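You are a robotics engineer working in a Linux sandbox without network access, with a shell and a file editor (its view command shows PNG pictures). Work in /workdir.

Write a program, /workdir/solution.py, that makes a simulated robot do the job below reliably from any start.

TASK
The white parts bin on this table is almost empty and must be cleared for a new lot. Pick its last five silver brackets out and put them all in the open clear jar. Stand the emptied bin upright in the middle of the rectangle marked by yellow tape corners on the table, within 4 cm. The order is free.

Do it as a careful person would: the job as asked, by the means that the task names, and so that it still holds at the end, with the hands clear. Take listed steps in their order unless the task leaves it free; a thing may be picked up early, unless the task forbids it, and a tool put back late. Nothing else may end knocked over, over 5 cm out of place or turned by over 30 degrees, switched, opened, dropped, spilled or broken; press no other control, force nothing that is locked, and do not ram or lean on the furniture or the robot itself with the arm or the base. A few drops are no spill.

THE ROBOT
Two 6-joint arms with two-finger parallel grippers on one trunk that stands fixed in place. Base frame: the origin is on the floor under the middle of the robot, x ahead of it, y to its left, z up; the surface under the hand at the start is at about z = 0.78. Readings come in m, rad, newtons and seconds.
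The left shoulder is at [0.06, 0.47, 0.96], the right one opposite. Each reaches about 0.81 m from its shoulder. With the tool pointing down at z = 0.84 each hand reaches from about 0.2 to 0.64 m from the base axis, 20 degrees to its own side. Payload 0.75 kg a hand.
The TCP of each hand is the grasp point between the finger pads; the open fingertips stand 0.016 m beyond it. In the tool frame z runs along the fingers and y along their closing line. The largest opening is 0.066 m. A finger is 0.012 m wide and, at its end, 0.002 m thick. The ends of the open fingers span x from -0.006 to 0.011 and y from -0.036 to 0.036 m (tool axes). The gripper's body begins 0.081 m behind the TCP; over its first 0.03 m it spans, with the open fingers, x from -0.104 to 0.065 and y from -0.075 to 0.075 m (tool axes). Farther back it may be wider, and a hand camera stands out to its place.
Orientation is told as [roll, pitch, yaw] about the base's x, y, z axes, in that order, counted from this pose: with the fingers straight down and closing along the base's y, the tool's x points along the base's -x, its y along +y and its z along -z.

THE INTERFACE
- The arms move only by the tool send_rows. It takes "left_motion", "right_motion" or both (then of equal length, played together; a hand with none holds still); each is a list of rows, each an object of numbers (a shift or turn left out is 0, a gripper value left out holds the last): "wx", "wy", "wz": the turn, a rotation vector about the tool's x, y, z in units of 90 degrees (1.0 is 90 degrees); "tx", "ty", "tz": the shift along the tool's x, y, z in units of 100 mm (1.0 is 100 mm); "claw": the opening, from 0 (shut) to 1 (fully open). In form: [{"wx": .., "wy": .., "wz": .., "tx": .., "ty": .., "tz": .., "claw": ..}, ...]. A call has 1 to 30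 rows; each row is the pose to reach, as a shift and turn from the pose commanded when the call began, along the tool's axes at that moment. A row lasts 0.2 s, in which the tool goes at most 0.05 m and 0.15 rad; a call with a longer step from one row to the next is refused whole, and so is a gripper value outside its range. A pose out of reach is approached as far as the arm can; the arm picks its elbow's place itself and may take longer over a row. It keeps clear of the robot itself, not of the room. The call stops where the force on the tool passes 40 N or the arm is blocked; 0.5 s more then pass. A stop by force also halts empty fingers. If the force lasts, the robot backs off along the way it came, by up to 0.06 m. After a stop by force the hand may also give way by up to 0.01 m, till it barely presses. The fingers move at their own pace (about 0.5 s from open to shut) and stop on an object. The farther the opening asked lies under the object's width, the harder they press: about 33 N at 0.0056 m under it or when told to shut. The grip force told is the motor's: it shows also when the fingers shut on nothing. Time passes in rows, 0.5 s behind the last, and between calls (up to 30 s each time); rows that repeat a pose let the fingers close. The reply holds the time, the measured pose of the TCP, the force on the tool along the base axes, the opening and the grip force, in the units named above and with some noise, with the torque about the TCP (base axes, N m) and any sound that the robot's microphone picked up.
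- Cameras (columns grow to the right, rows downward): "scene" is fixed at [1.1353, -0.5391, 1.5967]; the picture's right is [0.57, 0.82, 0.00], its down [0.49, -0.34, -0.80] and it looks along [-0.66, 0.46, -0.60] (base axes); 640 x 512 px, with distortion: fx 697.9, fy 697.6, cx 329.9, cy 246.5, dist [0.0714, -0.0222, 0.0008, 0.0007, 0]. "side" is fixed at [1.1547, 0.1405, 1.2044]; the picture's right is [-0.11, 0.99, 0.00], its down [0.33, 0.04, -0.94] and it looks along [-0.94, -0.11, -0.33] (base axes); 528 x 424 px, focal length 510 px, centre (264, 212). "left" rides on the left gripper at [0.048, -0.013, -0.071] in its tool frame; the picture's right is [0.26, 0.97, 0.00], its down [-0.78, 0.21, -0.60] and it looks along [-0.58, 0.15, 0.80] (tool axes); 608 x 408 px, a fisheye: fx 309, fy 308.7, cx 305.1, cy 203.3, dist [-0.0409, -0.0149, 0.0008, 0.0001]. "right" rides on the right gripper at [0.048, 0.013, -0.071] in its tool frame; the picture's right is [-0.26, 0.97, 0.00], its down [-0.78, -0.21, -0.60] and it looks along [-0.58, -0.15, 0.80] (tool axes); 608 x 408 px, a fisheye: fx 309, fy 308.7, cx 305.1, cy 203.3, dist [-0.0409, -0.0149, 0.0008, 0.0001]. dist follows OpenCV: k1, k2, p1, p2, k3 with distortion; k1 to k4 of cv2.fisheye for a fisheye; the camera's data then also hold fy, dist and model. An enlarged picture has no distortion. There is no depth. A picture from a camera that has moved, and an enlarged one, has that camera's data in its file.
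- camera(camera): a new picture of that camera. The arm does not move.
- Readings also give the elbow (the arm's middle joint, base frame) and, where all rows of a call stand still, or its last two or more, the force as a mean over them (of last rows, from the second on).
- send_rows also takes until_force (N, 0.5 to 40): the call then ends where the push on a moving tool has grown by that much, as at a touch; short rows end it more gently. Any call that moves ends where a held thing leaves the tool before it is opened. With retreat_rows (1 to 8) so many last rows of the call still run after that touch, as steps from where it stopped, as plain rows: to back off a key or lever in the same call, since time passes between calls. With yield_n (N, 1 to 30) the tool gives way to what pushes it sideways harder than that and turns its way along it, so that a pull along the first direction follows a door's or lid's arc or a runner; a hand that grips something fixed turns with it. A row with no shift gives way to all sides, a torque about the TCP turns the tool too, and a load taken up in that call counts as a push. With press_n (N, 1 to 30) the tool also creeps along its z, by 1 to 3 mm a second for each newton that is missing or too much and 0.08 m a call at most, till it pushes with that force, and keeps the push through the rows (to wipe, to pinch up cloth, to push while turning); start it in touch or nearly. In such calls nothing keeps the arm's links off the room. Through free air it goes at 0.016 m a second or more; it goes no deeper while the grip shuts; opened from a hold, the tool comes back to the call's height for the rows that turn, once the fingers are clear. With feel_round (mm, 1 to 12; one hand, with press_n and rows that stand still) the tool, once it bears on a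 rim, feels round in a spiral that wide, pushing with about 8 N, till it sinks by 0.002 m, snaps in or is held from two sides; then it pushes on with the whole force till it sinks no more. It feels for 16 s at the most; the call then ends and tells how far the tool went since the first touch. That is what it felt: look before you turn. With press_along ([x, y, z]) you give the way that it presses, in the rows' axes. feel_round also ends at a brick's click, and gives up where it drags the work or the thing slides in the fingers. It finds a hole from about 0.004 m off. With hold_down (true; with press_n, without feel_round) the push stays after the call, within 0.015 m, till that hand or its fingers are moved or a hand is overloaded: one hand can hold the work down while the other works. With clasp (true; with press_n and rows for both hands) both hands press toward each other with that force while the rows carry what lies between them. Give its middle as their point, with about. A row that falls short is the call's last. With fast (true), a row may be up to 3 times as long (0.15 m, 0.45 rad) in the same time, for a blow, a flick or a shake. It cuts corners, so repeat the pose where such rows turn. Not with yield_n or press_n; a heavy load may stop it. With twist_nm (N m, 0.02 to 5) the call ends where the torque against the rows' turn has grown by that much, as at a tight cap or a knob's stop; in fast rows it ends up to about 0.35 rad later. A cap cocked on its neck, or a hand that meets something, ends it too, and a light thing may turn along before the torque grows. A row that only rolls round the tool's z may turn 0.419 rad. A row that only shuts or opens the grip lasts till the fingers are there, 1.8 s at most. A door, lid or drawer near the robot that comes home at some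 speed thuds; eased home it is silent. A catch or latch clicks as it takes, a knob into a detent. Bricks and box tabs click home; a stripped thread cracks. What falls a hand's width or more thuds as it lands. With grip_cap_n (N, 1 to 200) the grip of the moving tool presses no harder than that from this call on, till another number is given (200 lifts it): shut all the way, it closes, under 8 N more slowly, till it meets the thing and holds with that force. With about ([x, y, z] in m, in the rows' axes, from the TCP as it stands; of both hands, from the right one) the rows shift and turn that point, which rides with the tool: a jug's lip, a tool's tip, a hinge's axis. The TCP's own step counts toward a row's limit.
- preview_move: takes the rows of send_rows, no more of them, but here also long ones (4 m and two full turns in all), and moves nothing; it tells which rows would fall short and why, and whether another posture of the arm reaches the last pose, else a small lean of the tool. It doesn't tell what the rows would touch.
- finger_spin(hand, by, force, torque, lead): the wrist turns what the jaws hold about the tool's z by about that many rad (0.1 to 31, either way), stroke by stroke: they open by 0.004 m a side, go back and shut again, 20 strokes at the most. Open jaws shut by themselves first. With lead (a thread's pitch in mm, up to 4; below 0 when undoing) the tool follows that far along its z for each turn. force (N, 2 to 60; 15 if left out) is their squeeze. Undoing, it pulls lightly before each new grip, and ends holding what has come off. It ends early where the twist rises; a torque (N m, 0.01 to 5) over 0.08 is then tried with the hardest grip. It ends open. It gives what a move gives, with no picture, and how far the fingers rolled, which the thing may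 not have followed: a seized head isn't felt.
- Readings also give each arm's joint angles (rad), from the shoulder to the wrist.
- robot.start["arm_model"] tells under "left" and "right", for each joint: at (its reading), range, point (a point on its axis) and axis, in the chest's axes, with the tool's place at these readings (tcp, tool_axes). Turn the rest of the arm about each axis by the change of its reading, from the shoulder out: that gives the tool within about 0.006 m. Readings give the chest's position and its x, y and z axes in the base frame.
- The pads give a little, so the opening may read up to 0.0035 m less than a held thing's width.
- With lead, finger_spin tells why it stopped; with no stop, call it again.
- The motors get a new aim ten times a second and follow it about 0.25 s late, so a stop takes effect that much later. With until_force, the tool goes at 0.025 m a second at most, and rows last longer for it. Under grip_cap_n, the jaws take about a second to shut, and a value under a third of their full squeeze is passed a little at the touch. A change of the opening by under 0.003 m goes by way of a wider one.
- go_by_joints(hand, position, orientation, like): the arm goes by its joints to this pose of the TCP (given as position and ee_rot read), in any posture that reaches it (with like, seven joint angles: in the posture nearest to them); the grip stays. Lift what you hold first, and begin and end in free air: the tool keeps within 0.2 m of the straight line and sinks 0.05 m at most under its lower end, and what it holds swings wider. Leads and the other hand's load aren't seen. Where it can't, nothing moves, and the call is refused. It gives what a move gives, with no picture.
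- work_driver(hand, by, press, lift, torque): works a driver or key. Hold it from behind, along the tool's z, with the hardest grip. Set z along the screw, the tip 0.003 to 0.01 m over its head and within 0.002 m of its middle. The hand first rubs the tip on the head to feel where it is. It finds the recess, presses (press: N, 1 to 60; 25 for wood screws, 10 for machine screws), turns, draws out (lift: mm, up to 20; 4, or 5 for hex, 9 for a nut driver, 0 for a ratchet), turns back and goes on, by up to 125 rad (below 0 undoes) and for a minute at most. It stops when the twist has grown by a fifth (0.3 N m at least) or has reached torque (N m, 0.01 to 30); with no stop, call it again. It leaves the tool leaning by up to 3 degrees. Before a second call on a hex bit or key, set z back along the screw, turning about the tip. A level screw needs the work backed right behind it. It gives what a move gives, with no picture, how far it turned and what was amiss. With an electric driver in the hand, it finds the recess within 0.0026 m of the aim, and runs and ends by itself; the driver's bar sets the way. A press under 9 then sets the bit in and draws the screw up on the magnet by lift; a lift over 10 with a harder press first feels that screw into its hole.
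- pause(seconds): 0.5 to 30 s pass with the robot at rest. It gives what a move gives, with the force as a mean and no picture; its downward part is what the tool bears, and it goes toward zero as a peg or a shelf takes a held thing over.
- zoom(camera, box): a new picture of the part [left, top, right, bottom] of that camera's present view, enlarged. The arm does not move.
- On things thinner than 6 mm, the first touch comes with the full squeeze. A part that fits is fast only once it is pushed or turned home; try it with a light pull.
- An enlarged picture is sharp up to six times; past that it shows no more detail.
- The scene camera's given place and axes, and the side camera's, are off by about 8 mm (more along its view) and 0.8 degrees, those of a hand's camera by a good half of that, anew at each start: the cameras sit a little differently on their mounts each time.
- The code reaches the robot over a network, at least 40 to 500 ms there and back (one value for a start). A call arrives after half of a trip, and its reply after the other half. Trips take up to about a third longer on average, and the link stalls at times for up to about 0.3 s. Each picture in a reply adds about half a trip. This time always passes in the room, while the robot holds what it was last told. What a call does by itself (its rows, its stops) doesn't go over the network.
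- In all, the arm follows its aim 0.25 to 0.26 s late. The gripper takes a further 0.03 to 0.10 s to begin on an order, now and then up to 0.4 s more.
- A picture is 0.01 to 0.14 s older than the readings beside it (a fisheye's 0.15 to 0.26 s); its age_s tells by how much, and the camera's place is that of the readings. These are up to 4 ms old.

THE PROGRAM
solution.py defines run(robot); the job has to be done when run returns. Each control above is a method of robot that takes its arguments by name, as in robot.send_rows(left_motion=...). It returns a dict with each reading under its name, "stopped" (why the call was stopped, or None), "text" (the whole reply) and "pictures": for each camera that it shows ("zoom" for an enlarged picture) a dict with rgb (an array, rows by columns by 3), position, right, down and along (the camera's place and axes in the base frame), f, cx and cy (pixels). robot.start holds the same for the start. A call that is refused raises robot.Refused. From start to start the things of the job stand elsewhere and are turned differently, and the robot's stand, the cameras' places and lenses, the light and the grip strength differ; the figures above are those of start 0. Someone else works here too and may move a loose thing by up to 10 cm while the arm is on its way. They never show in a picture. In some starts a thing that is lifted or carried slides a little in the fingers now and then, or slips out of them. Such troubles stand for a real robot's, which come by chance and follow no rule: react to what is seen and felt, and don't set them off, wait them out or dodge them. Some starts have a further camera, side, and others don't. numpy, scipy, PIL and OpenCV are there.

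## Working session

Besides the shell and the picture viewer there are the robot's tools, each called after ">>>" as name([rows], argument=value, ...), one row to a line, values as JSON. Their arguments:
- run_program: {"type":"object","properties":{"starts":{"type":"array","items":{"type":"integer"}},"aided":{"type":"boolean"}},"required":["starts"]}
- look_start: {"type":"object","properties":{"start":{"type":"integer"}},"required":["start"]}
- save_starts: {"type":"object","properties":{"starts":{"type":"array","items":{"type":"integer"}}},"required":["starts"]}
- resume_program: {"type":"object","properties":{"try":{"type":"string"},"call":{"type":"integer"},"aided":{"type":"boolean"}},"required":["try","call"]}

Start 0 reads:
time: 0.0
left_position: [0.3423, 0.2414, 1.0494]
left_ee_rot: [0.007, 0.009, 0.0]
left_wrist_force: [0.3, 0.5, -1.3]
left_torque: [0.0, -0.01, 0.0]
left_grip_width: 0.066
left_grip_force: 0.1
left_joint angles: [0.681, 0.021, 0.0, 1.583, 0.0, 1.55, 0.681]
left_elbow: [0.113, 0.4285, 1.2617]
right_position: [0.2824, -0.0678, 1.0905]
right_ee_rot: [-0.009, 0.007, 0.002]
right_wrist_force: [0.8, 0.0, 0.5]
right_torque: [0.01, 0.0, -0.02]
right_grip_width: 0.0658
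right_grip_force: 0.2
right_joint angles: [1.065, 0.401, 0.0, 0.908, 0.002, 1.843, 1.063]
right_elbow: [0.1435, -0.3169, 1.2123]
chest position: [0.0, 0.0, 0.9602]
chest axes: [[1.0, 0.0, 0.0], [0.0, 1.0, 0.0], [0.0, 0.0, 1.0]]
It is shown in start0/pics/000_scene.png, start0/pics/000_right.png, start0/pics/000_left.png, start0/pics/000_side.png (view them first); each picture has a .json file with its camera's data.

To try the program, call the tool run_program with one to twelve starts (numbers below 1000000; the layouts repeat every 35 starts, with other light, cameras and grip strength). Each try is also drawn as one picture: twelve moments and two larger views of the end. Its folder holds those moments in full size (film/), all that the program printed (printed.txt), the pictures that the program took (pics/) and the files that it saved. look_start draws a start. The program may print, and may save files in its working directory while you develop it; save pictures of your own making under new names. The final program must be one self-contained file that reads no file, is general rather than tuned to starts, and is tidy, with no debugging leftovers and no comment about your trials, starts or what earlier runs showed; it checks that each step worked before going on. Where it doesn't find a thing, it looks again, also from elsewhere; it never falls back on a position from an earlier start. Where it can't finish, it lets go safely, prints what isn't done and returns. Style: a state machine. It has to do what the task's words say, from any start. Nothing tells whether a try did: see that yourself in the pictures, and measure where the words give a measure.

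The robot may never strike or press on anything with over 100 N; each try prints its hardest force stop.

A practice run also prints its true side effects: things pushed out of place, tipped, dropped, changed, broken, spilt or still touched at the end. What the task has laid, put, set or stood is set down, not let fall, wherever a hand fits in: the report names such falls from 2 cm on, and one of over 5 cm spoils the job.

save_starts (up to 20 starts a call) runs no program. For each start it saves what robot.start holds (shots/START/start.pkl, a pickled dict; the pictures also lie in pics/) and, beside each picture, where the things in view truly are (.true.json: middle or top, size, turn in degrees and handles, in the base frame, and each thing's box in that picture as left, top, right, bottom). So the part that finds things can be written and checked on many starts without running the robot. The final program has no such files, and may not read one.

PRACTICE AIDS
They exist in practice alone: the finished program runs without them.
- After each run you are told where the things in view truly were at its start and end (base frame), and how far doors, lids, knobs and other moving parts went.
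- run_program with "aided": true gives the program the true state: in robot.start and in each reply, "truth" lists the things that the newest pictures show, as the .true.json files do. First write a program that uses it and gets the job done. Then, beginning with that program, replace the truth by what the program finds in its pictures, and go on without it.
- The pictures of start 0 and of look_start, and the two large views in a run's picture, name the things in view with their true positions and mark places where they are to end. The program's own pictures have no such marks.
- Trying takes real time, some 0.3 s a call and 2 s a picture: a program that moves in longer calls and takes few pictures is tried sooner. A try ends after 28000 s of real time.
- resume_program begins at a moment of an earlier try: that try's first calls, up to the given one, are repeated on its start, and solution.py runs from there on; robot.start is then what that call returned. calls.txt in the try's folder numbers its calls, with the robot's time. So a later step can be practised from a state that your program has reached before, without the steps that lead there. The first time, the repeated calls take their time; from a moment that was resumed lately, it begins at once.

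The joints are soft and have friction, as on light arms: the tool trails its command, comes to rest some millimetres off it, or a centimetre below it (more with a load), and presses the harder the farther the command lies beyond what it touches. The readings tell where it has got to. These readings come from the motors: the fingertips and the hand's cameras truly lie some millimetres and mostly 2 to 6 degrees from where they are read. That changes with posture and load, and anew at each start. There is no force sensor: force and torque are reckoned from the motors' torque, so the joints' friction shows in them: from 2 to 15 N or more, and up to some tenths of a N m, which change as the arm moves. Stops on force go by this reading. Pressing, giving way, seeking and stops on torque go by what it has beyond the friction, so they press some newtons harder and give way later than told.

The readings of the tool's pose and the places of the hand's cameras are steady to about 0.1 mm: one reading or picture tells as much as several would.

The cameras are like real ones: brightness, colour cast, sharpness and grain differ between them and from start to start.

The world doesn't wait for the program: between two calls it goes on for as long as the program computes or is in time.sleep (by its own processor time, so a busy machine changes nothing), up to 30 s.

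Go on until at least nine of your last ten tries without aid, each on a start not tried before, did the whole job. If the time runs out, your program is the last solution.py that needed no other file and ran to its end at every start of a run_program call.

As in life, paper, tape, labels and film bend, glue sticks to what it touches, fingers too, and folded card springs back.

```bash
cd /workdir; ls -laR . | head -60; cat start0/pics/*.json; nproc; free -g; python3 -c "import cv2, scipy, numpy; print(cv2.__version__, scipy.__version__, numpy.__version__)"; pip list 2>/dev/null
```

```text
.:
total 16
drwxr-xr-x  4 agent agent 4096 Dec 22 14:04 .
drwxr-xr-x 22 root  root  4096 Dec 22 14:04 ..
drwxr-xr-x  2 agent agent 4096 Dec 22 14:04 pics
drwxr-xr-x  3 agent agent 4096 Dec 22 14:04 start0

./pics:
total 8
drwxr-xr-x 2 agent agent 4096 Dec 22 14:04 .
drwxr-xr-x 4 agent agent 4096 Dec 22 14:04 ..

./start0:
total 12
drwxr-xr-x 3 agent agent 4096 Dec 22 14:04 .
drwxr-xr-x 4 agent agent 4096 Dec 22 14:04 ..
drwxr-xr-x 2 agent agent 4096 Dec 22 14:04 pics

./start0/pics:
total 1460
drwxr-xr-x 2 agent agent   4096 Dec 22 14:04 .
drwxr-xr-x 3 agent agent   4096 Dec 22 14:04 ..
-rw-r--r-- 1 agent agent    275 Jan  1  1970 000_left.json
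-rw-r--r-- 1 agent agent 357056 Jan  1  1970 000_left.png
-rw-r--r-- 1 agent agent    278 Jan  1  1970 000_right.json
-rw-r--r-- 1 agent agent 329814 Jan  1  1970 000_right.png
-rw-r--r-- 1 agent agent    276 Jan  1  1970 000_scene.json
-rw-r--r-- 1 agent agent 485836 Jan  1  1970 000_scene.png
-rw-r--r-- 1 agent agent    198 Jan  1  1970 000_side.json
-rw-r--r-- 1 agent agent 288784 Jan  1  1970 000_side.png
{"position": [0.2938, 0.2287, 1.1205], "right": [-0.2543, 0.9671, 0.0104], "down": [0.7804, 0.1989, 0.5927], "along": [0.5711, 0.1589, -0.8053], "f": 309.0, "cx": 305.1, "cy": 203.3, "fy": 308.7, "dist": [-0.0409, -0.0149, 0.0008, 0.0001], "model": "fisheye", "age_s": 0.232}{"position": [0.2353, -0.0538, 1.1617], "right": [0.2556, 0.9668, -0.0092], "down": [0.7794, -0.2005, 0.5937], "along": [0.5721, -0.1589, -0.8047], "f": 309.0, "cx": 305.1, "cy": 203.3, "fy": 308.7, "dist": [-0.0409, -0.0149, 0.0008, 0.0001], "model": "fisheye", "age_s": 0.206}{"position": [1.1353, -0.5391, 1.5967], "right": [0.5704, 0.8213, 0.0], "down": [0.4898, -0.3402, -0.8028], "along": [-0.6593, 0.4579, -0.5963], "f": 697.9, "cx": 329.9, "cy": 246.5, "fy": 697.6, "dist": [0.0714, -0.0222, 0.0008, 0.0007, 0], "model": "radial", "age_s": 0.082}{"position": [1.1547, 0.1405, 1.2044], "right": [-0.1128, 0.9936, 0.0], "down": [0.3304, 0.0375, -0.9431], "along": [-0.9371, -0.1064, -0.3325], "f": 509.7, "cx": 264.0, "cy": 212.0, "age_s": 0.095}2
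               total        used        free      shared  buff/cache   available
Mem:               3           0           3           0           0           3
Swap:              0           0           0
4.12.0 1.16.1 2.3.5
```

View /workdir/start0/pics/000_scene.png

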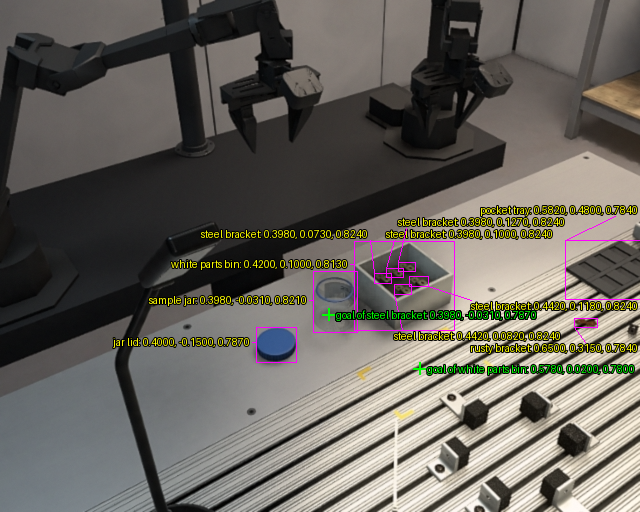

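View /workdir/start0/pics/000_right.png

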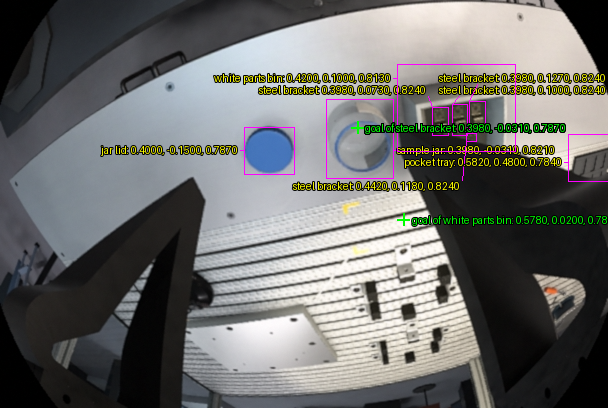

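View /workdir/start0/pics/000_left.png

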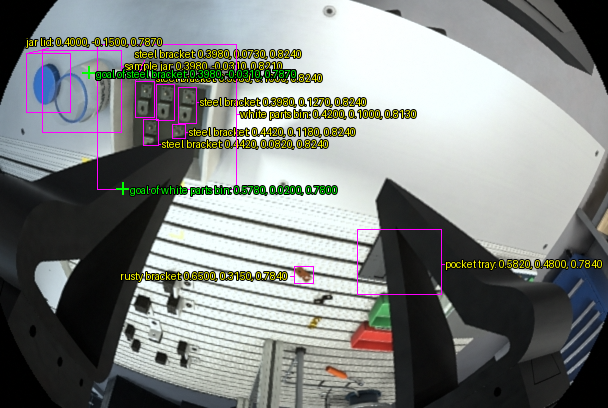

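View /workdir/start0/pics/000_side.png

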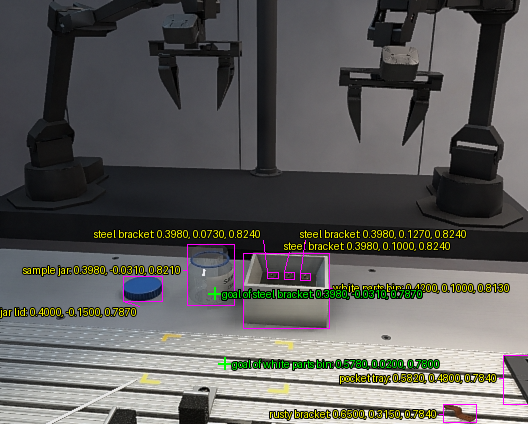

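>>> save_starts(starts=[0,1,2,3,4,5,6,7,8,9,10,11,12,13,14,15,16,17,18,19])

```text
shots/0: start.pkl, pics/000_scene.true.json, pics/000_right.true.json, pics/000_left.true.json, pics/000_side.true.json
shots/1: start.pkl, pics/000_scene.true.json, pics/000_right.true.json, pics/000_left.true.json, pics/000_side.true.json
shots/2: start.pkl, pics/000_scene.true.json, pics/000_right.true.json, pics/000_left.true.json, pics/000_side.true.json
shots/3: start.pkl, pics/000_scene.true.json, pics/000_right.true.json, pics/000_left.true.json, pics/000_side.true.json
shots/4: start.pkl, pics/000_scene.true.json, pics/000_right.true.json, pics/000_left.true.json, pics/000_side.true.json
shots/5: start.pkl, pics/000_scene.true.json, pics/000_right.true.json, pics/000_left.true.json, pics/000_side.true.json
shots/6: start.pkl, pics/000_scene.true.json, pics/000_right.true.json, pics/000_left.true.json, pics/000_side.true.json
shots/7: start.pkl, pics/000_scene.true.json, pics/000_right.true.json, pics/000_left.true.json, pics/000_side.true.json
shots/8: start.pkl, pics/000_scene.true.json, pics/000_right.true.json, pics/000_left.true.json, pics/000_side.true.json
shots/9: start.pkl, pics/000_scene.true.json, pics/000_right.true.json, pics/000_left.true.json, pics/000_side.true.json
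shots/10: start.pkl, pics/000_scene.true.json, pics/000_right.true.json, pics/000_left.true.json, pics/000_side.true.json
shots/11: start.pkl, pics/000_scene.true.json, pics/000_right.true.json, pics/000_left.true.json, pics/000_side.true.json
shots/12: start.pkl, pics/000_scene.true.json, pics/000_right.true.json, pics/000_left.true.json, pics/000_side.true.json
shots/13: start.pkl, pics/000_scene.true.json, pics/000_right.true.json, pics/000_left.true.json, pics/000_side.true.json
shots/14: start.pkl, pics/000_scene.true.json, pics/000_right.true.json, pics/000_left.true.json, pics/000_side.true.json
shots/15: start.pkl, pics/000_scene.true.json, pics/000_right.true.json, pics/000_left.true.json, pics/000_side.true.json
shots/16: start.pkl, pics/000_scene.true.json, pics/000_right.true.json, pics/000_left.true.json, pics/000_side.true.json
shots/17: start.pkl, pics/000_scene.true.json, pics/000_right.true.json, pics/000_left.true.json, pics/000_side.true.json
shots/18: start.pkl, pics/000_scene.true.json, pics/000_right.true.json, pics/000_left.true.json, pics/000_side.true.json
shots/19: start.pkl, pics/000_scene.true.json, pics/000_right.true.json, pics/000_left.true.json, pics/000_side.true.json
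```

```bash
cd /workdir; ls shots/0 shots/0/pics; cat shots/0/pics/000_scene.true.json; echo; python3 -c "
import pickle
s=pickle.load(open('shots/0/start.pkl','rb'))
for k,v in s.items():
    if k=='pictures':
        for c,p in v.items(): print(c,{a:(b if a!='rgb' else b.shape) for a,b in p.items()})
    else: print(repr(k),v)
"; python3 -m pip list 2>/dev/null; python3 -V; which gcc g++ cc
```

```text
shots/0:
pics
start.pkl

shots/0/pics:
000_left.json
000_left.png
000_left.true.json
000_right.json
000_right.png
000_right.true.json
000_scene.json
000_scene.png
000_scene.true.json
000_side.json
000_side.png
000_side.true.json
{"time_s": 0.0, "things": [{"name": "steel bracket", "centre": [0.398, 0.1, 0.824], "size": [0.034, 0.014, 0.009], "yaw": 0.0, "tilt": 0, "foot_top_z": [0.82, 0.829], "box": [386, 268, 403, 277]}, {"name": "sample jar", "centre": [0.398, -0.031, 0.821], "size": [0.076, 0.076, 0.083], "yaw": 178.0, "tilt": 0, "foot_top_z": [0.78, 0.863], "box": [313, 271, 357, 332]}, {"name": "steel bracket", "centre": [0.398, 0.127, 0.824], "size": [0.034, 0.014, 0.009], "yaw": 0.0, "tilt": 0, "foot_top_z": [0.82, 0.829], "box": [398, 262, 415, 271]}, {"name": "steel bracket", "centre": [0.398, 0.073, 0.824], "size": [0.034, 0.014, 0.009], "yaw": 0.0, "tilt": 0, "foot_top_z": [0.82, 0.829], "box": [374, 273, 391, 283]}, {"name": "steel bracket", "centre": [0.442, 0.118, 0.824], "size": [0.034, 0.014, 0.009], "yaw": 0.0, "tilt": 0, "foot_top_z": [0.82, 0.829], "box": [409, 276, 428, 286]}, {"name": "steel bracket", "centre": [0.442, 0.082, 0.824], "size": [0.034, 0.014, 0.009], "yaw": 0.0, "tilt": 0, "foot_top_z": [0.82, 0.829], "box": [394, 284, 411, 294]}, {"name": "white parts bin", "centre": [0.42, 0.1, 0.813], "size": [0.127, 0.12, 0.066], "yaw": -90.0, "tilt":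 0, "foot_top_z": [0.78, 0.846], "box": [354, 241, 454, 330]}, {"name": "yellow tape marks", "top": [0.578, 0.02, 0.78], "size": [0.19, 0.112], "yaw": -90.0}, {"name": "jar lid", "centre": [0.4, -0.15, 0.787], "size": [0.065, 0.064, 0.015], "yaw": -90.0, "tilt": 0, "foot_top_z": [0.78, 0.795], "box": [256, 327, 296, 362]}, {"name": "rusty bracket", "centre": [0.65, 0.315, 0.784], "size": [0.034, 0.014, 0.009], "yaw": -127.0, "tilt": 22, "foot_top_z": [0.774, 0.794], "box": [574, 318, 597, 327]}, {"name": "pocket tray", "centre": [0.582, 0.48, 0.784], "size": [0.156, 0.1, 0.009], "yaw": -90.0, "tilt": 0, "foot_top_z": [0.78, 0.789], "box": [565, 240, 666, 299]}]}
'stopped' None
'text' time: 0.0
left_position: [0.3423, 0.2414, 1.0494]
left_ee_rot: [0.007, 0.009, 0.0]
left_wrist_force: [0.3, 0.5, -1.3]
left_torque: [0.0, -0.01, 0.0]
left_grip_width: 0.066
left_grip_force: 0.1
left_joint angles: [0.681, 0.021, 0.0, 1.583, 0.0, 1.55, 0.681]
left_elbow: [0.113, 0.4285, 1.2617]
right_position: [0.2824, -0.0678, 1.0905]
right_ee_rot: [-0.009, 0.007, 0.002]
right_wrist_force: [0.8, 0.0, 0.5]
right_torque: [0.01, 0.0, -0.02]
right_grip_width: 0.0658
right_grip_force: 0.2
right_joint angles: [1.065, 0.401, 0.0, 0.908, 0.002, 1.843, 1.063]
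right_elbow: [0.1435, -0.3169, 1.2123]
chest position: [0.0, 0.0, 0.9602]
chest axes: [[1.0, 0.0, 0.0], [0.0, 1.0, 0.0], [0.0, 0.0, 1.0]]
'time' 0.0
'left_position' [0.3423, 0.2414, 1.0494]
'left_ee_rot' [0.007, 0.009, 0.0]
'left_wrist_force' [0.3, 0.5, -1.3]
'left_torque' [0.0, -0.01, 0.0]
'left_grip_width' 0.066
'left_grip_force' 0.1
'left_joint angles' [0.681, 0.021, 0.0, 1.583, 0.0, 1.55, 0.681]
'left_elbow' [0.113, 0.4285, 1.2617]
'right_position' [0.2824, -0.0678, 1.0905]
'right_ee_rot' [-0.009, 0.007, 0.002]
'right_wrist_force' [0.8, 0.0, 0.5]
'right_torque' [0.01, 0.0, -0.02]
'right_grip_width' 0.0658
'right_grip_force' 0.2
'right_joint angles' [1.065, 0.401, 0.0, 0.908, 0.002, 1.843, 1.063]
'right_elbow' [0.1435, -0.3169, 1.2123]
'chest position' [0.0, 0.0, 0.9602]
'chest axes' [[1.0, 0.0, 0.0], [0.0, 1.0, 0.0], [0.0, 0.0, 1.0]]
scene {'position': array([ 1.1353, -0.5391,  1.5967]), 'right': array([0.5704, 0.8213, 0.    ]), 'down': array([ 0.4898, -0.3402, -0.8028]), 'along': array([-0.6593,  0.4579, -0.5963]), 'f': 697.9, 'cx': 329.9, 'cy': 246.5, 'fy': 697.6, 'dist': array([ 0.0714, -0.0222,  0.0008,  0.0007,  0.    ]), 'model': 'radial', 'age_s': 0.082, 'rgb': (512, 640, 3)}
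right {'position': array([ 0.2353, -0.0538,  1.1617]), 'right': array([ 0.2556,  0.9668, -0.0092]), 'down': array([ 0.7794, -0.2005,  0.5937]), 'along': array([ 0.5721, -0.1589, -0.8047]), 'f': 309.0, 'cx': 305.1, 'cy': 203.3, 'fy': 308.7, 'dist': array([-0.0409, -0.0149,  0.0008,  0.0001]), 'model': 'fisheye', 'age_s': 0.206, 'rgb': (408, 608, 3)}
left {'position': array([0.2938, 0.2287, 1.1205]), 'right': array([-0.2543,  0.9671,  0.0104]), 'down': array([0.7804, 0.1989, 0.5927]), 'along': array([ 0.5711,  0.1589, -0.8053]), 'f': 309.0, 'cx': 305.1, 'cy': 203.3, 'fy': 308.7, 'dist': array([-0.0409, -0.0149,  0.0008,  0.0001]), 'model': 'fisheye', 'age_s': 0.232, 'rgb': (408, 608, 3)}
side {'position': array([1.1547, 0.1405, 1.2044]), 'right': array([-0.1128,  0.9936,  0.    ]), 'down': array([ 0.3304,  0.0375, -0.9431]), 'along': array([-0.9371, -0.1064, -0.3325]), 'f': 509.7, 'cx': 264.0, 'cy': 212.0, 'age_s': 0.095, 'rgb': (424, 528, 3)}
'arm_model' {'left': {'at': [0.6812, 0.02025, 0.0, 1.58266, -0.00035, 1.5502, 0.68033], 'range': [[-3.05433, 3.05433], [-1.81514, 1.22173], [0.0, 0.0], [0.03491, 3.10669], [-3.05433, 3.05433], [-1.8326, 2.19911], [-3.05433, 3.05433]], 'point': [[0.06, 0.47, -0.048], [0.06, 0.47, 0.0], [0.06, 0.47, 0.0], [0.111, 0.4287, 0.2987], [0.2662, 0.3028, 0.2923], [0.3439, 0.2399, 0.2891], [0.343, 0.2407, 0.1844]], 'axis': [[0.0, 0.0, -1.0], [0.6297, 0.7768, 0.0], [0.0, 0.0, 0.0], [0.6297, 0.7768, 0.0], [-0.7764, 0.6294, 0.0321], [0.6297, 0.7768, 0.0004], [0.0087, -0.0075, 0.9999]], 'slides': [False, False, False, False, False, False, False], 'tcp': [0.3422, 0.2414, 0.0894], 'tool_axes': [[-1.0, 0.0001, 0.0079], [0.0001, 1.0, 0.0075], [-0.0079, 0.0075, -0.9999]]}, 'right': {'at': [1.06483, 0.40212, 0.0, 0.9074, 0.00192, 1.84377, 1.06291], 'range':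 [[-3.05433, 3.05433], [-1.81514, 1.22173], [0.0, 0.0], [0.03491, 3.10669], [-3.05433, 3.05433], [-1.8326, 2.19911], [-3.05433, 3.05433]], 'point': [[0.06, -0.47, -0.0481], [0.06, -0.47, 0.0], [0.06, -0.47, 0.0], [0.1435, -0.3194, 0.2528], [0.2371, -0.1504, 0.3044], [0.2839, -0.0659, 0.3303], [0.2832, -0.0669, 0.2255]], 'axis': [[0.0, 0.0, 1.0], [-0.8747, 0.4847, 0.0], [0.0, 0.0, 0.0], [-0.8747, 0.4847, 0.0], [0.4682, 0.845, 0.2583], [-0.8749, 0.4843, 0.0019], [-0.0074, -0.0093, -0.9999]], 'slides': [False, False, False, False, False, False, False], 'tcp': [0.2825, -0.0678, 0.1305], 'tool_axes': [[-1.0, -0.0017, 0.0066], [-0.0017, 1.0, -0.0093], [-0.0066, -0.0093, -0.9999]]}}
Python 3.13.15which: no gcc in (/usr/local/sbin:/usr/local/bin:/usr/sbin:/usr/bin:/sbin:/bin)
which: no g++ in (/usr/local/sbin:/usr/local/bin:/usr/sbin:/usr/bin:/sbin:/bin)
which: no cc in (/usr/local/sbin:/usr/local/bin:/usr/sbin:/usr/bin:/sbin:/bin)
```

>>> save_starts(starts=[20,21,22,23,24,25,26,27,28,29,30,31,32,33,34])

```text
shots/20: start.pkl, pics/000_scene.true.json, pics/000_right.true.json, pics/000_left.true.json, pics/000_side.true.json
shots/21: start.pkl, pics/000_scene.true.json, pics/000_right.true.json, pics/000_left.true.json, pics/000_side.true.json
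shots/22: start.pkl, pics/000_scene.true.json, pics/000_right.true.json, pics/000_left.true.json, pics/000_side.true.json
shots/23: start.pkl, pics/000_scene.true.json, pics/000_right.true.json, pics/000_left.true.json, pics/000_side.true.json
shots/24: start.pkl, pics/000_scene.true.json, pics/000_right.true.json, pics/000_left.true.json, pics/000_side.true.json
shots/25: start.pkl, pics/000_scene.true.json, pics/000_right.true.json, pics/000_left.true.json, pics/000_side.true.json
shots/26: start.pkl, pics/000_scene.true.json, pics/000_right.true.json, pics/000_left.true.json, pics/000_side.true.json
shots/27: start.pkl, pics/000_scene.true.json, pics/000_right.true.json, pics/000_left.true.json, pics/000_side.true.json
shots/28: start.pkl, pics/000_scene.true.json, pics/000_right.true.json, pics/000_left.true.json, pics/000_side.true.json
shots/29: start.pkl, pics/000_scene.true.json, pics/000_right.true.json, pics/000_left.true.json, pics/000_side.true.json
shots/30: start.pkl, pics/000_scene.true.json, pics/000_right.true.json, pics/000_left.true.json, pics/000_side.true.json
shots/31: start.pkl, pics/000_scene.true.json, pics/000_right.true.json, pics/000_left.true.json, pics/000_side.true.json
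shots/32: start.pkl, pics/000_scene.true.json, pics/000_right.true.json, pics/000_left.true.json, pics/000_side.true.json
shots/33: start.pkl, pics/000_scene.true.json, pics/000_right.true.json, pics/000_left.true.json, pics/000_side.true.json
shots/34: start.pkl, pics/000_scene.true.json, pics/000_right.true.json, pics/000_left.true.json, pics/000_side.true.json
```

```bash
cd /workdir; cat > tab.py <<'E'
import json,glob,pickle,sys
for s in range(35):
    T={}
    br=[]
    for c in ['scene','side','left','right']:
        try: d=json.load(open(f'shots/{s}/pics/000_{c}.true.json'))
        except: continue
        for t in d['things']:
            if t['name']=='steel bracket':
                k=tuple(t['centre']); T[('b',k)]=t
            else: T[t['name']]=t
    st=pickle.load(open(f'shots/{s}/start.pkl','rb'))
    print('---',s,list(st['pictures']), st['left_position'],st['right_position'], st['pictures']['scene']['position'], st['chest position'])
    for k,t in T.items():
        if k in('white parts bin','sample jar','yellow tape marks') : print('  ',t['name'],t.get('centre',t.get('top')),t['size'],t['yaw'],t.get('foot_top_z'))
    print('   br',[(t['centre'],t['yaw'],t['tilt']) for k,t in T.items() if isinstance(k,tuple)][:1], sum(isinstance(k,tuple) for k in T))
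    print('   oth',[(t['name'],t.get('centre',t.get('top'))[:2]) for k,t in T.items() if not isinstance(k,tuple) and k not in('white parts bin','sample jar','yellow tape marks')])
E
python3 tab.py
```

```text
--- 0 ['scene', 'right', 'left', 'side'] [0.3423, 0.2414, 1.0494] [0.2824, -0.0678, 1.0905] [ 1.1353 -0.5391  1.5967] [0.0, 0.0, 0.9602]
   sample jar [0.398, -0.031, 0.821] [0.076, 0.076, 0.083] 178.0 [0.78, 0.863]
   white parts bin [0.42, 0.1, 0.813] [0.127, 0.12, 0.066] -90.0 [0.78, 0.846]
   yellow tape marks [0.578, 0.02, 0.78] [0.19, 0.112] -90.0 None
   br [([0.398, 0.1, 0.824], 0.0, 0)] 5
   oth [('jar lid', [0.4, -0.15]), ('rusty bracket', [0.65, 0.315]), ('pocket tray', [0.582, 0.48])]
--- 1 ['scene', 'right', 'left', 'side'] [0.3201, 0.1515, 1.0487] [0.3289, -0.1315, 1.049] [ 0.9777 -0.0963  1.4877] [-0.0001, 0.0, 0.9598]
   sample jar [0.394, -0.101, 0.821] [0.076, 0.076, 0.083] -115.0 [0.78, 0.863]
   white parts bin [0.42, 0.05, 0.813] [0.127, 0.12, 0.066] -90.0 [0.78, 0.846]
   yellow tape marks [0.578, -0.03, 0.78] [0.19, 0.112] -90.0 None
   br [([0.398, 0.05, 0.824], 0.0, 0)] 5
   oth [('jar lid', [0.4, -0.2]), ('rusty bracket', [0.65, 0.265])]
--- 2 ['scene', 'right', 'left', 'side'] [0.328, 0.1352, 1.0483] [0.3385, -0.1037, 1.0478] [ 0.7664 -0.2635  1.6208] [0.0002, -0.0001, 0.9601]
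   sample jar [0.405, -0.076, 0.821] [0.076, 0.076, 0.083] -100.0 [0.78, 0.863]
   white parts bin [0.42, 0.05, 0.813] [0.127, 0.12, 0.066] -90.0 [0.78, 0.846]
   yellow tape marks [0.578, -0.03, 0.78] [0.19, 0.112] -90.0 None
   br [([0.398, 0.05, 0.824], 0.0, 0)] 5
   oth [('jar lid', [0.4, -0.2]), ('rusty bracket', [0.65, 0.265])]
--- 3 ['scene', 'right', 'left', 'side'] [0.3213, 0.1493, 1.0489] [0.3382, -0.1033, 1.0482] [0.9371 0.0452 1.5468] [0.0, -0.0001, 0.96]
   sample jar [0.395, -0.095, 0.821] [0.076, 0.076, 0.083] 76.0 [0.78, 0.863]
   white parts bin [0.42, 0.05, 0.813] [0.127, 0.12, 0.066] -90.0 [0.78, 0.846]
   yellow tape marks [0.578, -0.03, 0.78] [0.19, 0.112] -90.0 None
   br [([0.398, 0.05, 0.824], 0.0, 0)] 5
   oth [('jar lid', [0.4, -0.2]), ('rusty bracket', [0.65, 0.265])]
--- 4 ['scene', 'right', 'left', 'side'] [0.3542, 0.2229, 1.0494] [0.2814, -0.0714, 1.0479] [ 1.0183 -0.0676  1.4506] [0.0, -0.0001, 0.9599]
   sample jar [0.406, -0.03, 0.821] [0.076, 0.076, 0.083] -80.0 [0.78, 0.863]
   white parts bin [0.42, 0.1, 0.813] [0.127, 0.12, 0.066] -90.0 [0.78, 0.846]
   yellow tape marks [0.578, 0.02, 0.78] [0.19, 0.112] -90.0 None
   br [([0.398, 0.1, 0.824], 0.0, 0)] 5
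   oth [('jar lid', [0.4, -0.15]), ('rusty bracket', [0.65, 0.315]), ('pocket tray', [0.582, 0.48])]
--- 5 ['scene', 'right', 'left', 'side'] [0.2955, 0.1958, 1.113] [0.2863, -0.0492, 1.0709] [0.865  0.3578 1.5319] [0.0001, 0.0002, 0.9601]
   sample jar [0.405, -0.031, 0.821] [0.076, 0.076, 0.083] 67.0 [0.78, 0.863]
   white parts bin [0.42, 0.1, 0.813] [0.127, 0.12, 0.066] -90.0 [0.78, 0.846]
   yellow tape marks [0.578, 0.02, 0.78] [0.19, 0.112] -90.0 None
   br [([0.398, 0.1, 0.824], 0.0, 0)] 5
   oth [('jar lid', [0.4, -0.15])]
--- 6 ['scene', 'right', 'left', 'side'] [0.2654, 0.1179, 1.0999] [0.2804, -0.0746, 1.0485] [0.7536 0.4553 1.5067] [0.0001, 0.0004, 0.96]
   sample jar [0.4, -0.074, 0.821] [0.076, 0.076, 0.083] -73.0 [0.78, 0.863]
   white parts bin [0.42, 0.05, 0.813] [0.127, 0.12, 0.066] -90.0 [0.78, 0.846]
   yellow tape marks [0.578, -0.03, 0.78] [0.19, 0.112] -90.0 None
   br [([0.398, 0.05, 0.824], 0.0, 0)] 5
   oth [('jar lid', [0.4, -0.2])]
--- 7 ['scene', 'right', 'left', 'side'] [0.3651, 0.2771, 1.0782] [0.2788, -0.0803, 1.0489] [1.0829 0.6668 1.7138] [-0.0, -0.0001, 0.96]
   sample jar [0.399, -0.027, 0.821] [0.076, 0.076, 0.083] -78.0 [0.78, 0.863]
   white parts bin [0.42, 0.1, 0.813] [0.127, 0.12, 0.066] -90.0 [0.78, 0.846]
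   yellow tape marks [0.578, 0.02, 0.78] [0.19, 0.112] -90.0 None
   br [([0.398, 0.1, 0.824], 0.0, 0)] 5
   oth [('jar lid', [0.4, -0.15]), ('rusty bracket', [0.65, 0.315]), ('pocket tray', [0.582, 0.48])]
--- 8 ['scene', 'right', 'left', 'side'] [0.306, 0.1796, 1.1151] [0.3347, -0.1169, 1.0491] [0.862  0.4325 1.4674] [-0.0, 0.0001, 0.9601]
   sample jar [0.395, -0.099, 0.821] [0.076, 0.076, 0.083] -84.0 [0.78, 0.863]
   white parts bin [0.42, 0.05, 0.813] [0.127, 0.12, 0.066] -90.0 [0.78, 0.846]
   yellow tape marks [0.578, -0.03, 0.78] [0.19, 0.112] -90.0 None
   br [([0.398, 0.05, 0.824], 0.0, 0)] 5
   oth [('jar lid', [0.4, -0.2])]
--- 9 ['scene', 'right', 'left', 'side'] [0.3811, 0.2262, 1.0495] [0.3334, -0.1191, 1.0479] [0.8894 0.4466 1.4584] [0.0001, 0.0001, 0.9601]
   sample jar [0.401, -0.095, 0.821] [0.076, 0.076, 0.083] 134.0 [0.78, 0.863]
   white parts bin [0.42, 0.05, 0.813] [0.127, 0.12, 0.066] -90.0 [0.78, 0.846]
   yellow tape marks [0.578, -0.03, 0.78] [0.19, 0.112] -90.0 None
   br [([0.398, 0.05, 0.824], 0.0, 0)] 5
   oth [('jar lid', [0.4, -0.2]), ('rusty bracket', [0.65, 0.265]), ('pocket tray', [0.582, 0.43]), ('black bracket', [0.705, 0.315])]
--- 10 ['scene', 'right', 'left', 'side'] [0.2868, 0.2089, 1.1457] [0.2768, -0.0863, 1.0875] [ 0.7711 -0.3338  1.5506] [-0.0001, 0.0001, 0.9599]
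   sample jar [0.407, -0.032, 0.821] [0.076, 0.076, 0.083] 103.0 [0.78, 0.863]
   white parts bin [0.42, 0.1, 0.813] [0.127, 0.12, 0.066] -90.0 [0.78, 0.846]
   yellow tape marks [0.578, 0.02, 0.78] [0.19, 0.112] -90.0 None
   br [([0.398, 0.1, 0.824], 0.0, 0)] 5
   oth [('jar lid', [0.4, -0.15])]
--- 11 ['scene', 'right', 'left', 'side'] [0.3093, 0.1734, 1.0855] [0.2803, -0.0754, 1.0489] [0.8639 0.0688 1.6225] [-0.0001, 0.0001, 0.9599]
   sample jar [0.404, -0.067, 0.821] [0.076, 0.076, 0.083] -177.0 [0.78, 0.863]
   white parts bin [0.42, 0.05, 0.813] [0.127, 0.12, 0.066] -90.0 [0.78, 0.846]
   yellow tape marks [0.578, -0.03, 0.78] [0.19, 0.112] -90.0 None
   br [([0.398, 0.05, 0.824], 0.0, 0)] 5
   oth [('jar lid', [0.4, -0.2])]
--- 12 ['scene', 'right', 'left', 'side'] [0.267, 0.1144, 1.0856] [0.3319, -0.1238, 1.0488] [0.3476 0.5593 1.5231] [0.0002, -0.0001, 0.9599]
   sample jar [0.404, -0.086, 0.821] [0.076, 0.076, 0.083] -104.0 [0.78, 0.863]
   white parts bin [0.42, 0.05, 0.813] [0.127, 0.12, 0.066] -90.0 [0.78, 0.846]
   yellow tape marks [0.578, -0.03, 0.78] [0.19, 0.112] -90.0 None
   br [([0.398, 0.05, 0.824], 0.0, 0)] 5
   oth [('jar lid', [0.4, -0.2])]
--- 13 ['scene', 'right', 'left', 'side'] [0.3281, 0.1337, 1.0485] [0.2791, -0.0781, 1.0486] [0.8194 0.5137 1.4006] [0.0002, 0.0002, 0.9602]
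   sample jar [0.402, -0.083, 0.821] [0.076, 0.076, 0.083] 4.0 [0.78, 0.863]
   white parts bin [0.42, 0.05, 0.813] [0.127, 0.12, 0.066] -90.0 [0.78, 0.846]
   yellow tape marks [0.578, -0.03, 0.78] [0.19, 0.112] -90.0 None
   br [([0.398, 0.05, 0.824], 0.0, 0)] 5
   oth [('jar lid', [0.4, -0.2]), ('rusty bracket', [0.65, 0.265])]
--- 14 ['scene', 'right', 'left', 'side'] [0.3656, 0.2044, 1.0495] [0.3357, -0.1125, 1.049] [0.9646 0.1071 1.5326] [0.0002, 0.0, 0.9601]
   sample jar [0.395, -0.1, 0.821] [0.076, 0.076, 0.083] -3.0 [0.78, 0.863]
   white parts bin [0.42, 0.05, 0.813] [0.127, 0.12, 0.066] -90.0 [0.78, 0.846]
   yellow tape marks [0.578, -0.03, 0.78] [0.19, 0.112] -90.0 None
   br [([0.398, 0.05, 0.824], 0.0, 0)] 5
   oth [('jar lid', [0.4, -0.2]), ('rusty bracket', [0.65, 0.265]), ('pocket tray', [0.582, 0.43]), ('black bracket', [0.705, 0.315])]
--- 15 ['scene', 'right', 'left', 'side'] [0.363, 0.2082, 1.0487] [0.3383, -0.1049, 1.0486] [0.8239 0.307  1.5941] [0.0, -0.0001, 0.9601]
   sample jar [0.396, -0.093, 0.821] [0.076, 0.076, 0.083] 38.0 [0.78, 0.863]
   white parts bin [0.42, 0.05, 0.813] [0.127, 0.12, 0.066] -90.0 [0.78, 0.846]
   yellow tape marks [0.578, -0.03, 0.78] [0.19, 0.112] -90.0 None
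   br [([0.398, 0.05, 0.824], 0.0, 0)] 5
   oth [('jar lid', [0.4, -0.2]), ('rusty bracket', [0.65, 0.265]), ('pocket tray', [0.582, 0.43]), ('black bracket', [0.705, 0.315])]
--- 16 ['scene', 'right', 'left', 'side'] [0.3139, 0.1649, 1.0492] [0.2708, -0.1038, 1.1116] [ 0.5309 -0.6044  1.4456] [0.0, -0.0, 0.96]
   sample jar [0.406, -0.08, 0.821] [0.076, 0.076, 0.083] 109.0 [0.78, 0.863]
   white parts bin [0.43, 0.066, 0.813] [0.127, 0.12, 0.066] -92.0 [0.78, 0.846]
   yellow tape marks [0.578, -0.03, 0.78] [0.19, 0.112] -90.0 None
   br [([0.408, 0.067, 0.824], -2.0, 0)] 5
   oth [('jar lid', [0.4, -0.2]), ('rusty bracket', [0.65, 0.265])]
--- 17 ['scene', 'right', 'left', 'side'] [0.3046, 0.1815, 1.107] [0.2707, -0.1047, 1.073] [0.8461 0.0628 1.6278] [-0.0, 0.0001, 0.9601]
   sample jar [0.404, -0.099, 0.821] [0.076, 0.076, 0.083] -122.0 [0.78, 0.863]
   white parts bin [0.42, 0.05, 0.813] [0.127, 0.12, 0.066] -90.0 [0.78, 0.846]
   yellow tape marks [0.578, -0.03, 0.78] [0.19, 0.112] -90.0 None
   br [([0.398, 0.05, 0.824], 0.0, 0)] 5
   oth [('jar lid', [0.4, -0.2])]
--- 18 ['scene', 'right', 'left', 'side'] [0.2684, 0.1109, 1.0926] [0.2801, -0.0764, 1.0483] [ 0.4877 -0.6687  1.3931] [-0.0001, -0.0001, 0.9599]
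   sample jar [0.399, -0.085, 0.821] [0.076, 0.076, 0.083] -123.0 [0.78, 0.863]
   white parts bin [0.42, 0.05, 0.813] [0.127, 0.12, 0.066] -90.0 [0.78, 0.846]
   yellow tape marks [0.578, -0.03, 0.78] [0.19, 0.112] -90.0 None
   br [([0.398, 0.05, 0.824], 0.0, 0)] 5
   oth [('jar lid', [0.4, -0.2])]
--- 19 ['scene', 'right', 'left', 'side'] [0.3263, 0.1379, 1.0491] [0.3268, -0.1356, 1.0493] [0.7608 0.3968 1.5543] [-0.0, -0.0, 0.9601]
   sample jar [0.398, -0.095, 0.821] [0.076, 0.076, 0.083] 180.0 [0.78, 0.863]
   white parts bin [0.42, 0.05, 0.813] [0.127, 0.12, 0.066] -90.0 [0.78, 0.846]
   yellow tape marks [0.578, -0.03, 0.78] [0.19, 0.112] -90.0 None
   br [([0.398, 0.05, 0.824], 0.0, 0)] 5
   oth [('jar lid', [0.4, -0.2]), ('rusty bracket', [0.65, 0.265])]
--- 20 ['scene', 'right', 'left', 'side'] [0.3077, 0.1754, 1.0958] [0.3278, -0.1337, 1.0486] [0.9986 0.0073 1.4868] [0.0001, -0.0001, 0.9599]
   sample jar [0.395, -0.108, 0.821] [0.076, 0.076, 0.083] 76.0 [0.78, 0.863]
   white parts bin [0.42, 0.05, 0.813] [0.127, 0.12, 0.066] -90.0 [0.78, 0.846]
   yellow tape marks [0.578, -0.03, 0.78] [0.19, 0.112] -90.0 None
   br [([0.398, 0.05, 0.824], 0.0, 0)] 5
   oth [('jar lid', [0.4, -0.2])]
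--- 21 ['scene', 'right', 'left', 'side'] [0.3609, 0.2124, 1.0496] [0.3228, -0.1453, 1.0489] [ 1.0236 -0.2639  1.3684] [-0.0001, 0.0, 0.96]
   sample jar [0.4, -0.08, 0.821] [0.076, 0.076, 0.083] 2.0 [0.78, 0.863]
   white parts bin [0.42, 0.05, 0.813] [0.127, 0.12, 0.066] -90.0 [0.78, 0.846]
   yellow tape marks [0.578, -0.03, 0.78] [0.19, 0.112] -90.0 None
   br [([0.398, 0.05, 0.824], 0.0, 0)] 5
   oth [('jar lid', [0.4, -0.2]), ('rusty bracket', [0.65, 0.265]), ('pocket tray', [0.582, 0.43]), ('black bracket', [0.705, 0.315])]
--- 22 ['scene', 'right', 'left', 'side'] [0.3426, 0.24, 1.0498] [0.2758, -0.0906, 1.1045] [0.9855 0.101  1.5096] [0.0, -0.0001, 0.9601]
   sample jar [0.401, -0.034, 0.821] [0.076, 0.076, 0.083] 32.0 [0.78, 0.863]
   white parts bin [0.42, 0.1, 0.813] [0.127, 0.12, 0.066] -90.0 [0.78, 0.846]
   yellow tape marks [0.578, 0.02, 0.78] [0.19, 0.112] -90.0 None
   br [([0.398, 0.1, 0.824], 0.0, 0)] 5
   oth [('jar lid', [0.4, -0.15]), ('rusty bracket', [0.65, 0.315]), ('pocket tray', [0.582, 0.48])]
--- 23 ['scene', 'right', 'left', 'side'] [0.3154, 0.1617, 1.0486] [0.2627, -0.1229, 1.1027] [0.2507 0.6877 1.3602] [-0.0001, 0.0001, 0.9601]
   sample jar [0.397, -0.085, 0.821] [0.076, 0.076, 0.083] -28.0 [0.78, 0.863]
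   white parts bin [0.42, 0.05, 0.813] [0.127, 0.12, 0.066] -90.0 [0.78, 0.846]
   yellow tape marks [0.578, -0.03, 0.78] [0.19, 0.112] -90.0 None
   br [([0.398, 0.05, 0.824], 0.0, 0)] 5
   oth [('jar lid', [0.4, -0.2]), ('rusty bracket', [0.65, 0.265])]
--- 24 ['scene', 'right', 'left', 'side'] [0.3593, 0.2142, 1.0499] [0.3298, -0.1286, 1.0486] [ 0.8999 -0.0442  1.5943] [0.0, 0.0, 0.96]
   sample jar [0.404, -0.092, 0.821] [0.076, 0.076, 0.083] -41.0 [0.78, 0.863]
   white parts bin [0.42, 0.05, 0.813] [0.127, 0.12, 0.066] -90.0 [0.78, 0.846]
   yellow tape marks [0.578, -0.03, 0.78] [0.19, 0.112] -90.0 None
   br [([0.398, 0.05, 0.824], 0.0, 0)] 5
   oth [('jar lid', [0.4, -0.2]), ('rusty bracket', [0.65, 0.265]), ('pocket tray', [0.582, 0.43]), ('black bracket', [0.705, 0.315])]
--- 25 ['scene', 'right', 'left', 'side'] [0.3896, 0.2333, 1.0493] [0.269, -0.1087, 1.0899] [ 0.357  -0.6033  1.4602] [0.0, -0.0, 0.9599]
   sample jar [0.394, -0.097, 0.821] [0.076, 0.076, 0.083] -61.0 [0.78, 0.863]
   white parts bin [0.42, 0.05, 0.813] [0.127, 0.12, 0.066] -90.0 [0.78, 0.846]
   yellow tape marks [0.578, -0.03, 0.78] [0.19, 0.112] -90.0 None
   br [([0.398, 0.05, 0.824], 0.0, 0)] 5
   oth [('jar lid', [0.4, -0.2]), ('rusty bracket', [0.65, 0.265]), ('pocket tray', [0.582, 0.43]), ('black bracket', [0.705, 0.315])]
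--- 26 ['scene', 'right', 'left', 'side'] [0.3655, 0.2031, 1.0492] [0.2813, -0.0712, 1.0723] [1.0664 0.004  1.4112] [0.0002, 0.0, 0.9601]
   sample jar [0.4, -0.079, 0.821] [0.076, 0.076, 0.083] 16.0 [0.78, 0.863]
   white parts bin [0.42, 0.05, 0.813] [0.127, 0.12, 0.066] -90.0 [0.78, 0.846]
   yellow tape marks [0.578, -0.03, 0.78] [0.19, 0.112] -90.0 None
   br [([0.398, 0.05, 0.824], 0.0, 0)] 5
   oth [('jar lid', [0.4, -0.2]), ('rusty bracket', [0.65, 0.265]), ('pocket tray', [0.582, 0.43]), ('black bracket', [0.705, 0.315])]
--- 27 ['scene', 'right', 'left', 'side'] [0.3599, 0.2139, 1.0496] [0.3391, -0.1016, 1.048] [ 1.0481 -0.0646  1.4309] [0.0, 0.0001, 0.96]
   sample jar [0.403, -0.09, 0.821] [0.076, 0.076, 0.083] -87.0 [0.78, 0.863]
   white parts bin [0.42, 0.05, 0.813] [0.127, 0.12, 0.066] -90.0 [0.78, 0.846]
   yellow tape marks [0.578, -0.03, 0.78] [0.19, 0.112] -90.0 None
   br [([0.398, 0.05, 0.824], 0.0, 0)] 5
   oth [('jar lid', [0.4, -0.2]), ('rusty bracket', [0.65, 0.265]), ('pocket tray', [0.582, 0.43]), ('black bracket', [0.705, 0.315])]
--- 28 ['scene', 'right', 'left', 'side'] [0.2698, 0.1073, 1.0791] [0.2781, -0.0807, 1.0847] [ 0.5355 -0.6769  1.362 ] [0.0001, -0.0, 0.96]
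   sample jar [0.396, -0.091, 0.821] [0.076, 0.076, 0.083] -177.0 [0.78, 0.863]
   white parts bin [0.42, 0.05, 0.813] [0.127, 0.12, 0.066] -90.0 [0.78, 0.846]
   yellow tape marks [0.578, -0.03, 0.78] [0.19, 0.112] -90.0 None
   br [([0.398, 0.05, 0.824], 0.0, 0)] 5
   oth [('jar lid', [0.4, -0.2])]
--- 29 ['scene', 'right', 'left', 'side'] [0.3101, 0.1719, 1.0741] [0.3208, -0.15, 1.049] [0.8343 0.3276 1.5578] [0.0002, -0.0001, 0.9599]
   sample jar [0.402, -0.093, 0.821] [0.076, 0.076, 0.083] -31.0 [0.78, 0.863]
   white parts bin [0.42, 0.05, 0.813] [0.127, 0.12, 0.066] -90.0 [0.78, 0.846]
   yellow tape marks [0.578, -0.03, 0.78] [0.19, 0.112] -90.0 None
   br [([0.398, 0.05, 0.824], 0.0, 0)] 5
   oth [('jar lid', [0.4, -0.2])]
--- 30 ['scene', 'right', 'left', 'side'] [0.3149, 0.1637, 1.0959] [0.2797, -0.0768, 1.0484] [0.938  0.0392 1.5397] [-0.0, -0.0, 0.96]
   sample jar [0.407, -0.042, 0.821] [0.076, 0.076, 0.083] 160.0 [0.78, 0.863]
   white parts bin [0.42, 0.1, 0.813] [0.127, 0.12, 0.066] -90.0 [0.78, 0.846]
   yellow tape marks [0.578, 0.02, 0.78] [0.19, 0.112] -90.0 None
   br [([0.398, 0.1, 0.824], 0.0, 0)] 5
   oth [('jar lid', [0.4, -0.15])]
--- 31 ['scene', 'right', 'left', 'side'] [0.3188, 0.1541, 1.0495] [0.3253, -0.1387, 1.049] [ 0.887  -0.1811  1.5656] [0.0, 0.0002, 0.9599]
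   sample jar [0.407, -0.079, 0.821] [0.076, 0.076, 0.083] 84.0 [0.78, 0.863]
   white parts bin [0.42, 0.05, 0.813] [0.127, 0.12, 0.066] -90.0 [0.78, 0.846]
   yellow tape marks [0.578, -0.03, 0.78] [0.19, 0.112] -90.0 None
   br [([0.398, 0.05, 0.824], 0.0, 0)] 5
   oth [('jar lid', [0.4, -0.2]), ('rusty bracket', [0.65, 0.265])]
--- 32 ['scene', 'right', 'left', 'side'] [0.3266, 0.138, 1.0495] [0.2639, -0.121, 1.107] [0.488  0.6087 1.4566] [-0.0001, 0.0, 0.96]
   sample jar [0.405, -0.109, 0.821] [0.076, 0.076, 0.083] -84.0 [0.78, 0.863]
   white parts bin [0.42, 0.05, 0.813] [0.127, 0.12, 0.066] -90.0 [0.78, 0.846]
   yellow tape marks [0.578, -0.03, 0.78] [0.19, 0.112] -90.0 None
   br [([0.398, 0.05, 0.824], 0.0, 0)] 5
   oth [('jar lid', [0.4, -0.2]), ('rusty bracket', [0.65, 0.265])]
--- 33 ['scene', 'right', 'left', 'side'] [0.3063, 0.1779, 1.077] [0.2785, -0.08, 1.0487] [ 0.8666 -0.2132  1.5733] [0.0002, -0.0001, 0.96]
   sample jar [0.402, -0.087, 0.821] [0.076, 0.076, 0.083] 111.0 [0.78, 0.863]
   white parts bin [0.42, 0.05, 0.813] [0.127, 0.12, 0.066] -90.0 [0.78, 0.846]
   yellow tape marks [0.578, -0.03, 0.78] [0.19, 0.112] -90.0 None
   br [([0.398, 0.05, 0.824], 0.0, 0)] 5
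   oth [('jar lid', [0.4, -0.2])]
--- 34 ['scene', 'right', 'left', 'side'] [0.3197, 0.1526, 1.049] [0.3402, -0.0978, 1.0485] [0.4925 0.5933 1.4835] [-0.0, -0.0, 0.9601]
   sample jar [0.395, -0.102, 0.821] [0.076, 0.076, 0.083] 39.0 [0.78, 0.863]
   white parts bin [0.42, 0.05, 0.813] [0.127, 0.12, 0.066] -90.0 [0.78, 0.846]
   yellow tape marks [0.578, -0.03, 0.78] [0.19, 0.112] -90.0 None
   br [([0.398, 0.05, 0.824], 0.0, 0)] 5
   oth [('jar lid', [0.4, -0.2]), ('rusty bracket', [0.65, 0.265])]
```

```bash
cd /workdir; mkdir -p v; cat > mont.py <<'E'
import sys,cv2,numpy as np
def mont(ims,cols,labels=None,size=None):
    if size is None: size=(ims[0].shape[1],ims[0].shape[0])
    ims=[cv2.resize(i,size,interpolation=cv2.INTER_AREA if i.shape[1]>size[0] else cv2.INTER_CUBIC) for i in ims]
    if labels:
        for i,l in zip(ims,labels): cv2.putText(i,str(l),(4,16),0,0.55,(0,0,255),2)
    while len(ims)%cols: ims.append(np.zeros_like(ims[0]))
    return np.vstack([np.hstack(ims[i:i+cols]) for i in range(0,len(ims),cols)])
if __name__=='__main__':
    out=sys.argv[1]; cols=int(sys.argv[2]); w=int(sys.argv[3]); fs=sys.argv[4:]
    ims=[cv2.imread(f) for f in fs]
    h=int(ims[0].shape[0]*w/ims[0].shape[1])
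    cv2.imwrite(out,mont(ims,cols,[f.replace('/pics','').replace('.png','')[-24:] for f in fs],(w,h)))
E
python3 mont.py v/a.png 3 640 shots/{1,5,7,12,16,18,23,25,32}/pics/000_scene.png
python3 mont.py v/b.png 3 608 shots/{1,5,7,12,16,18,23,25,32}/pics/000_left.png
python3 mont.py v/c.png 3 608 shots/{1,5,7,12,16,18,23,25,32}/pics/000_right.png
```

```text
(no output)
```

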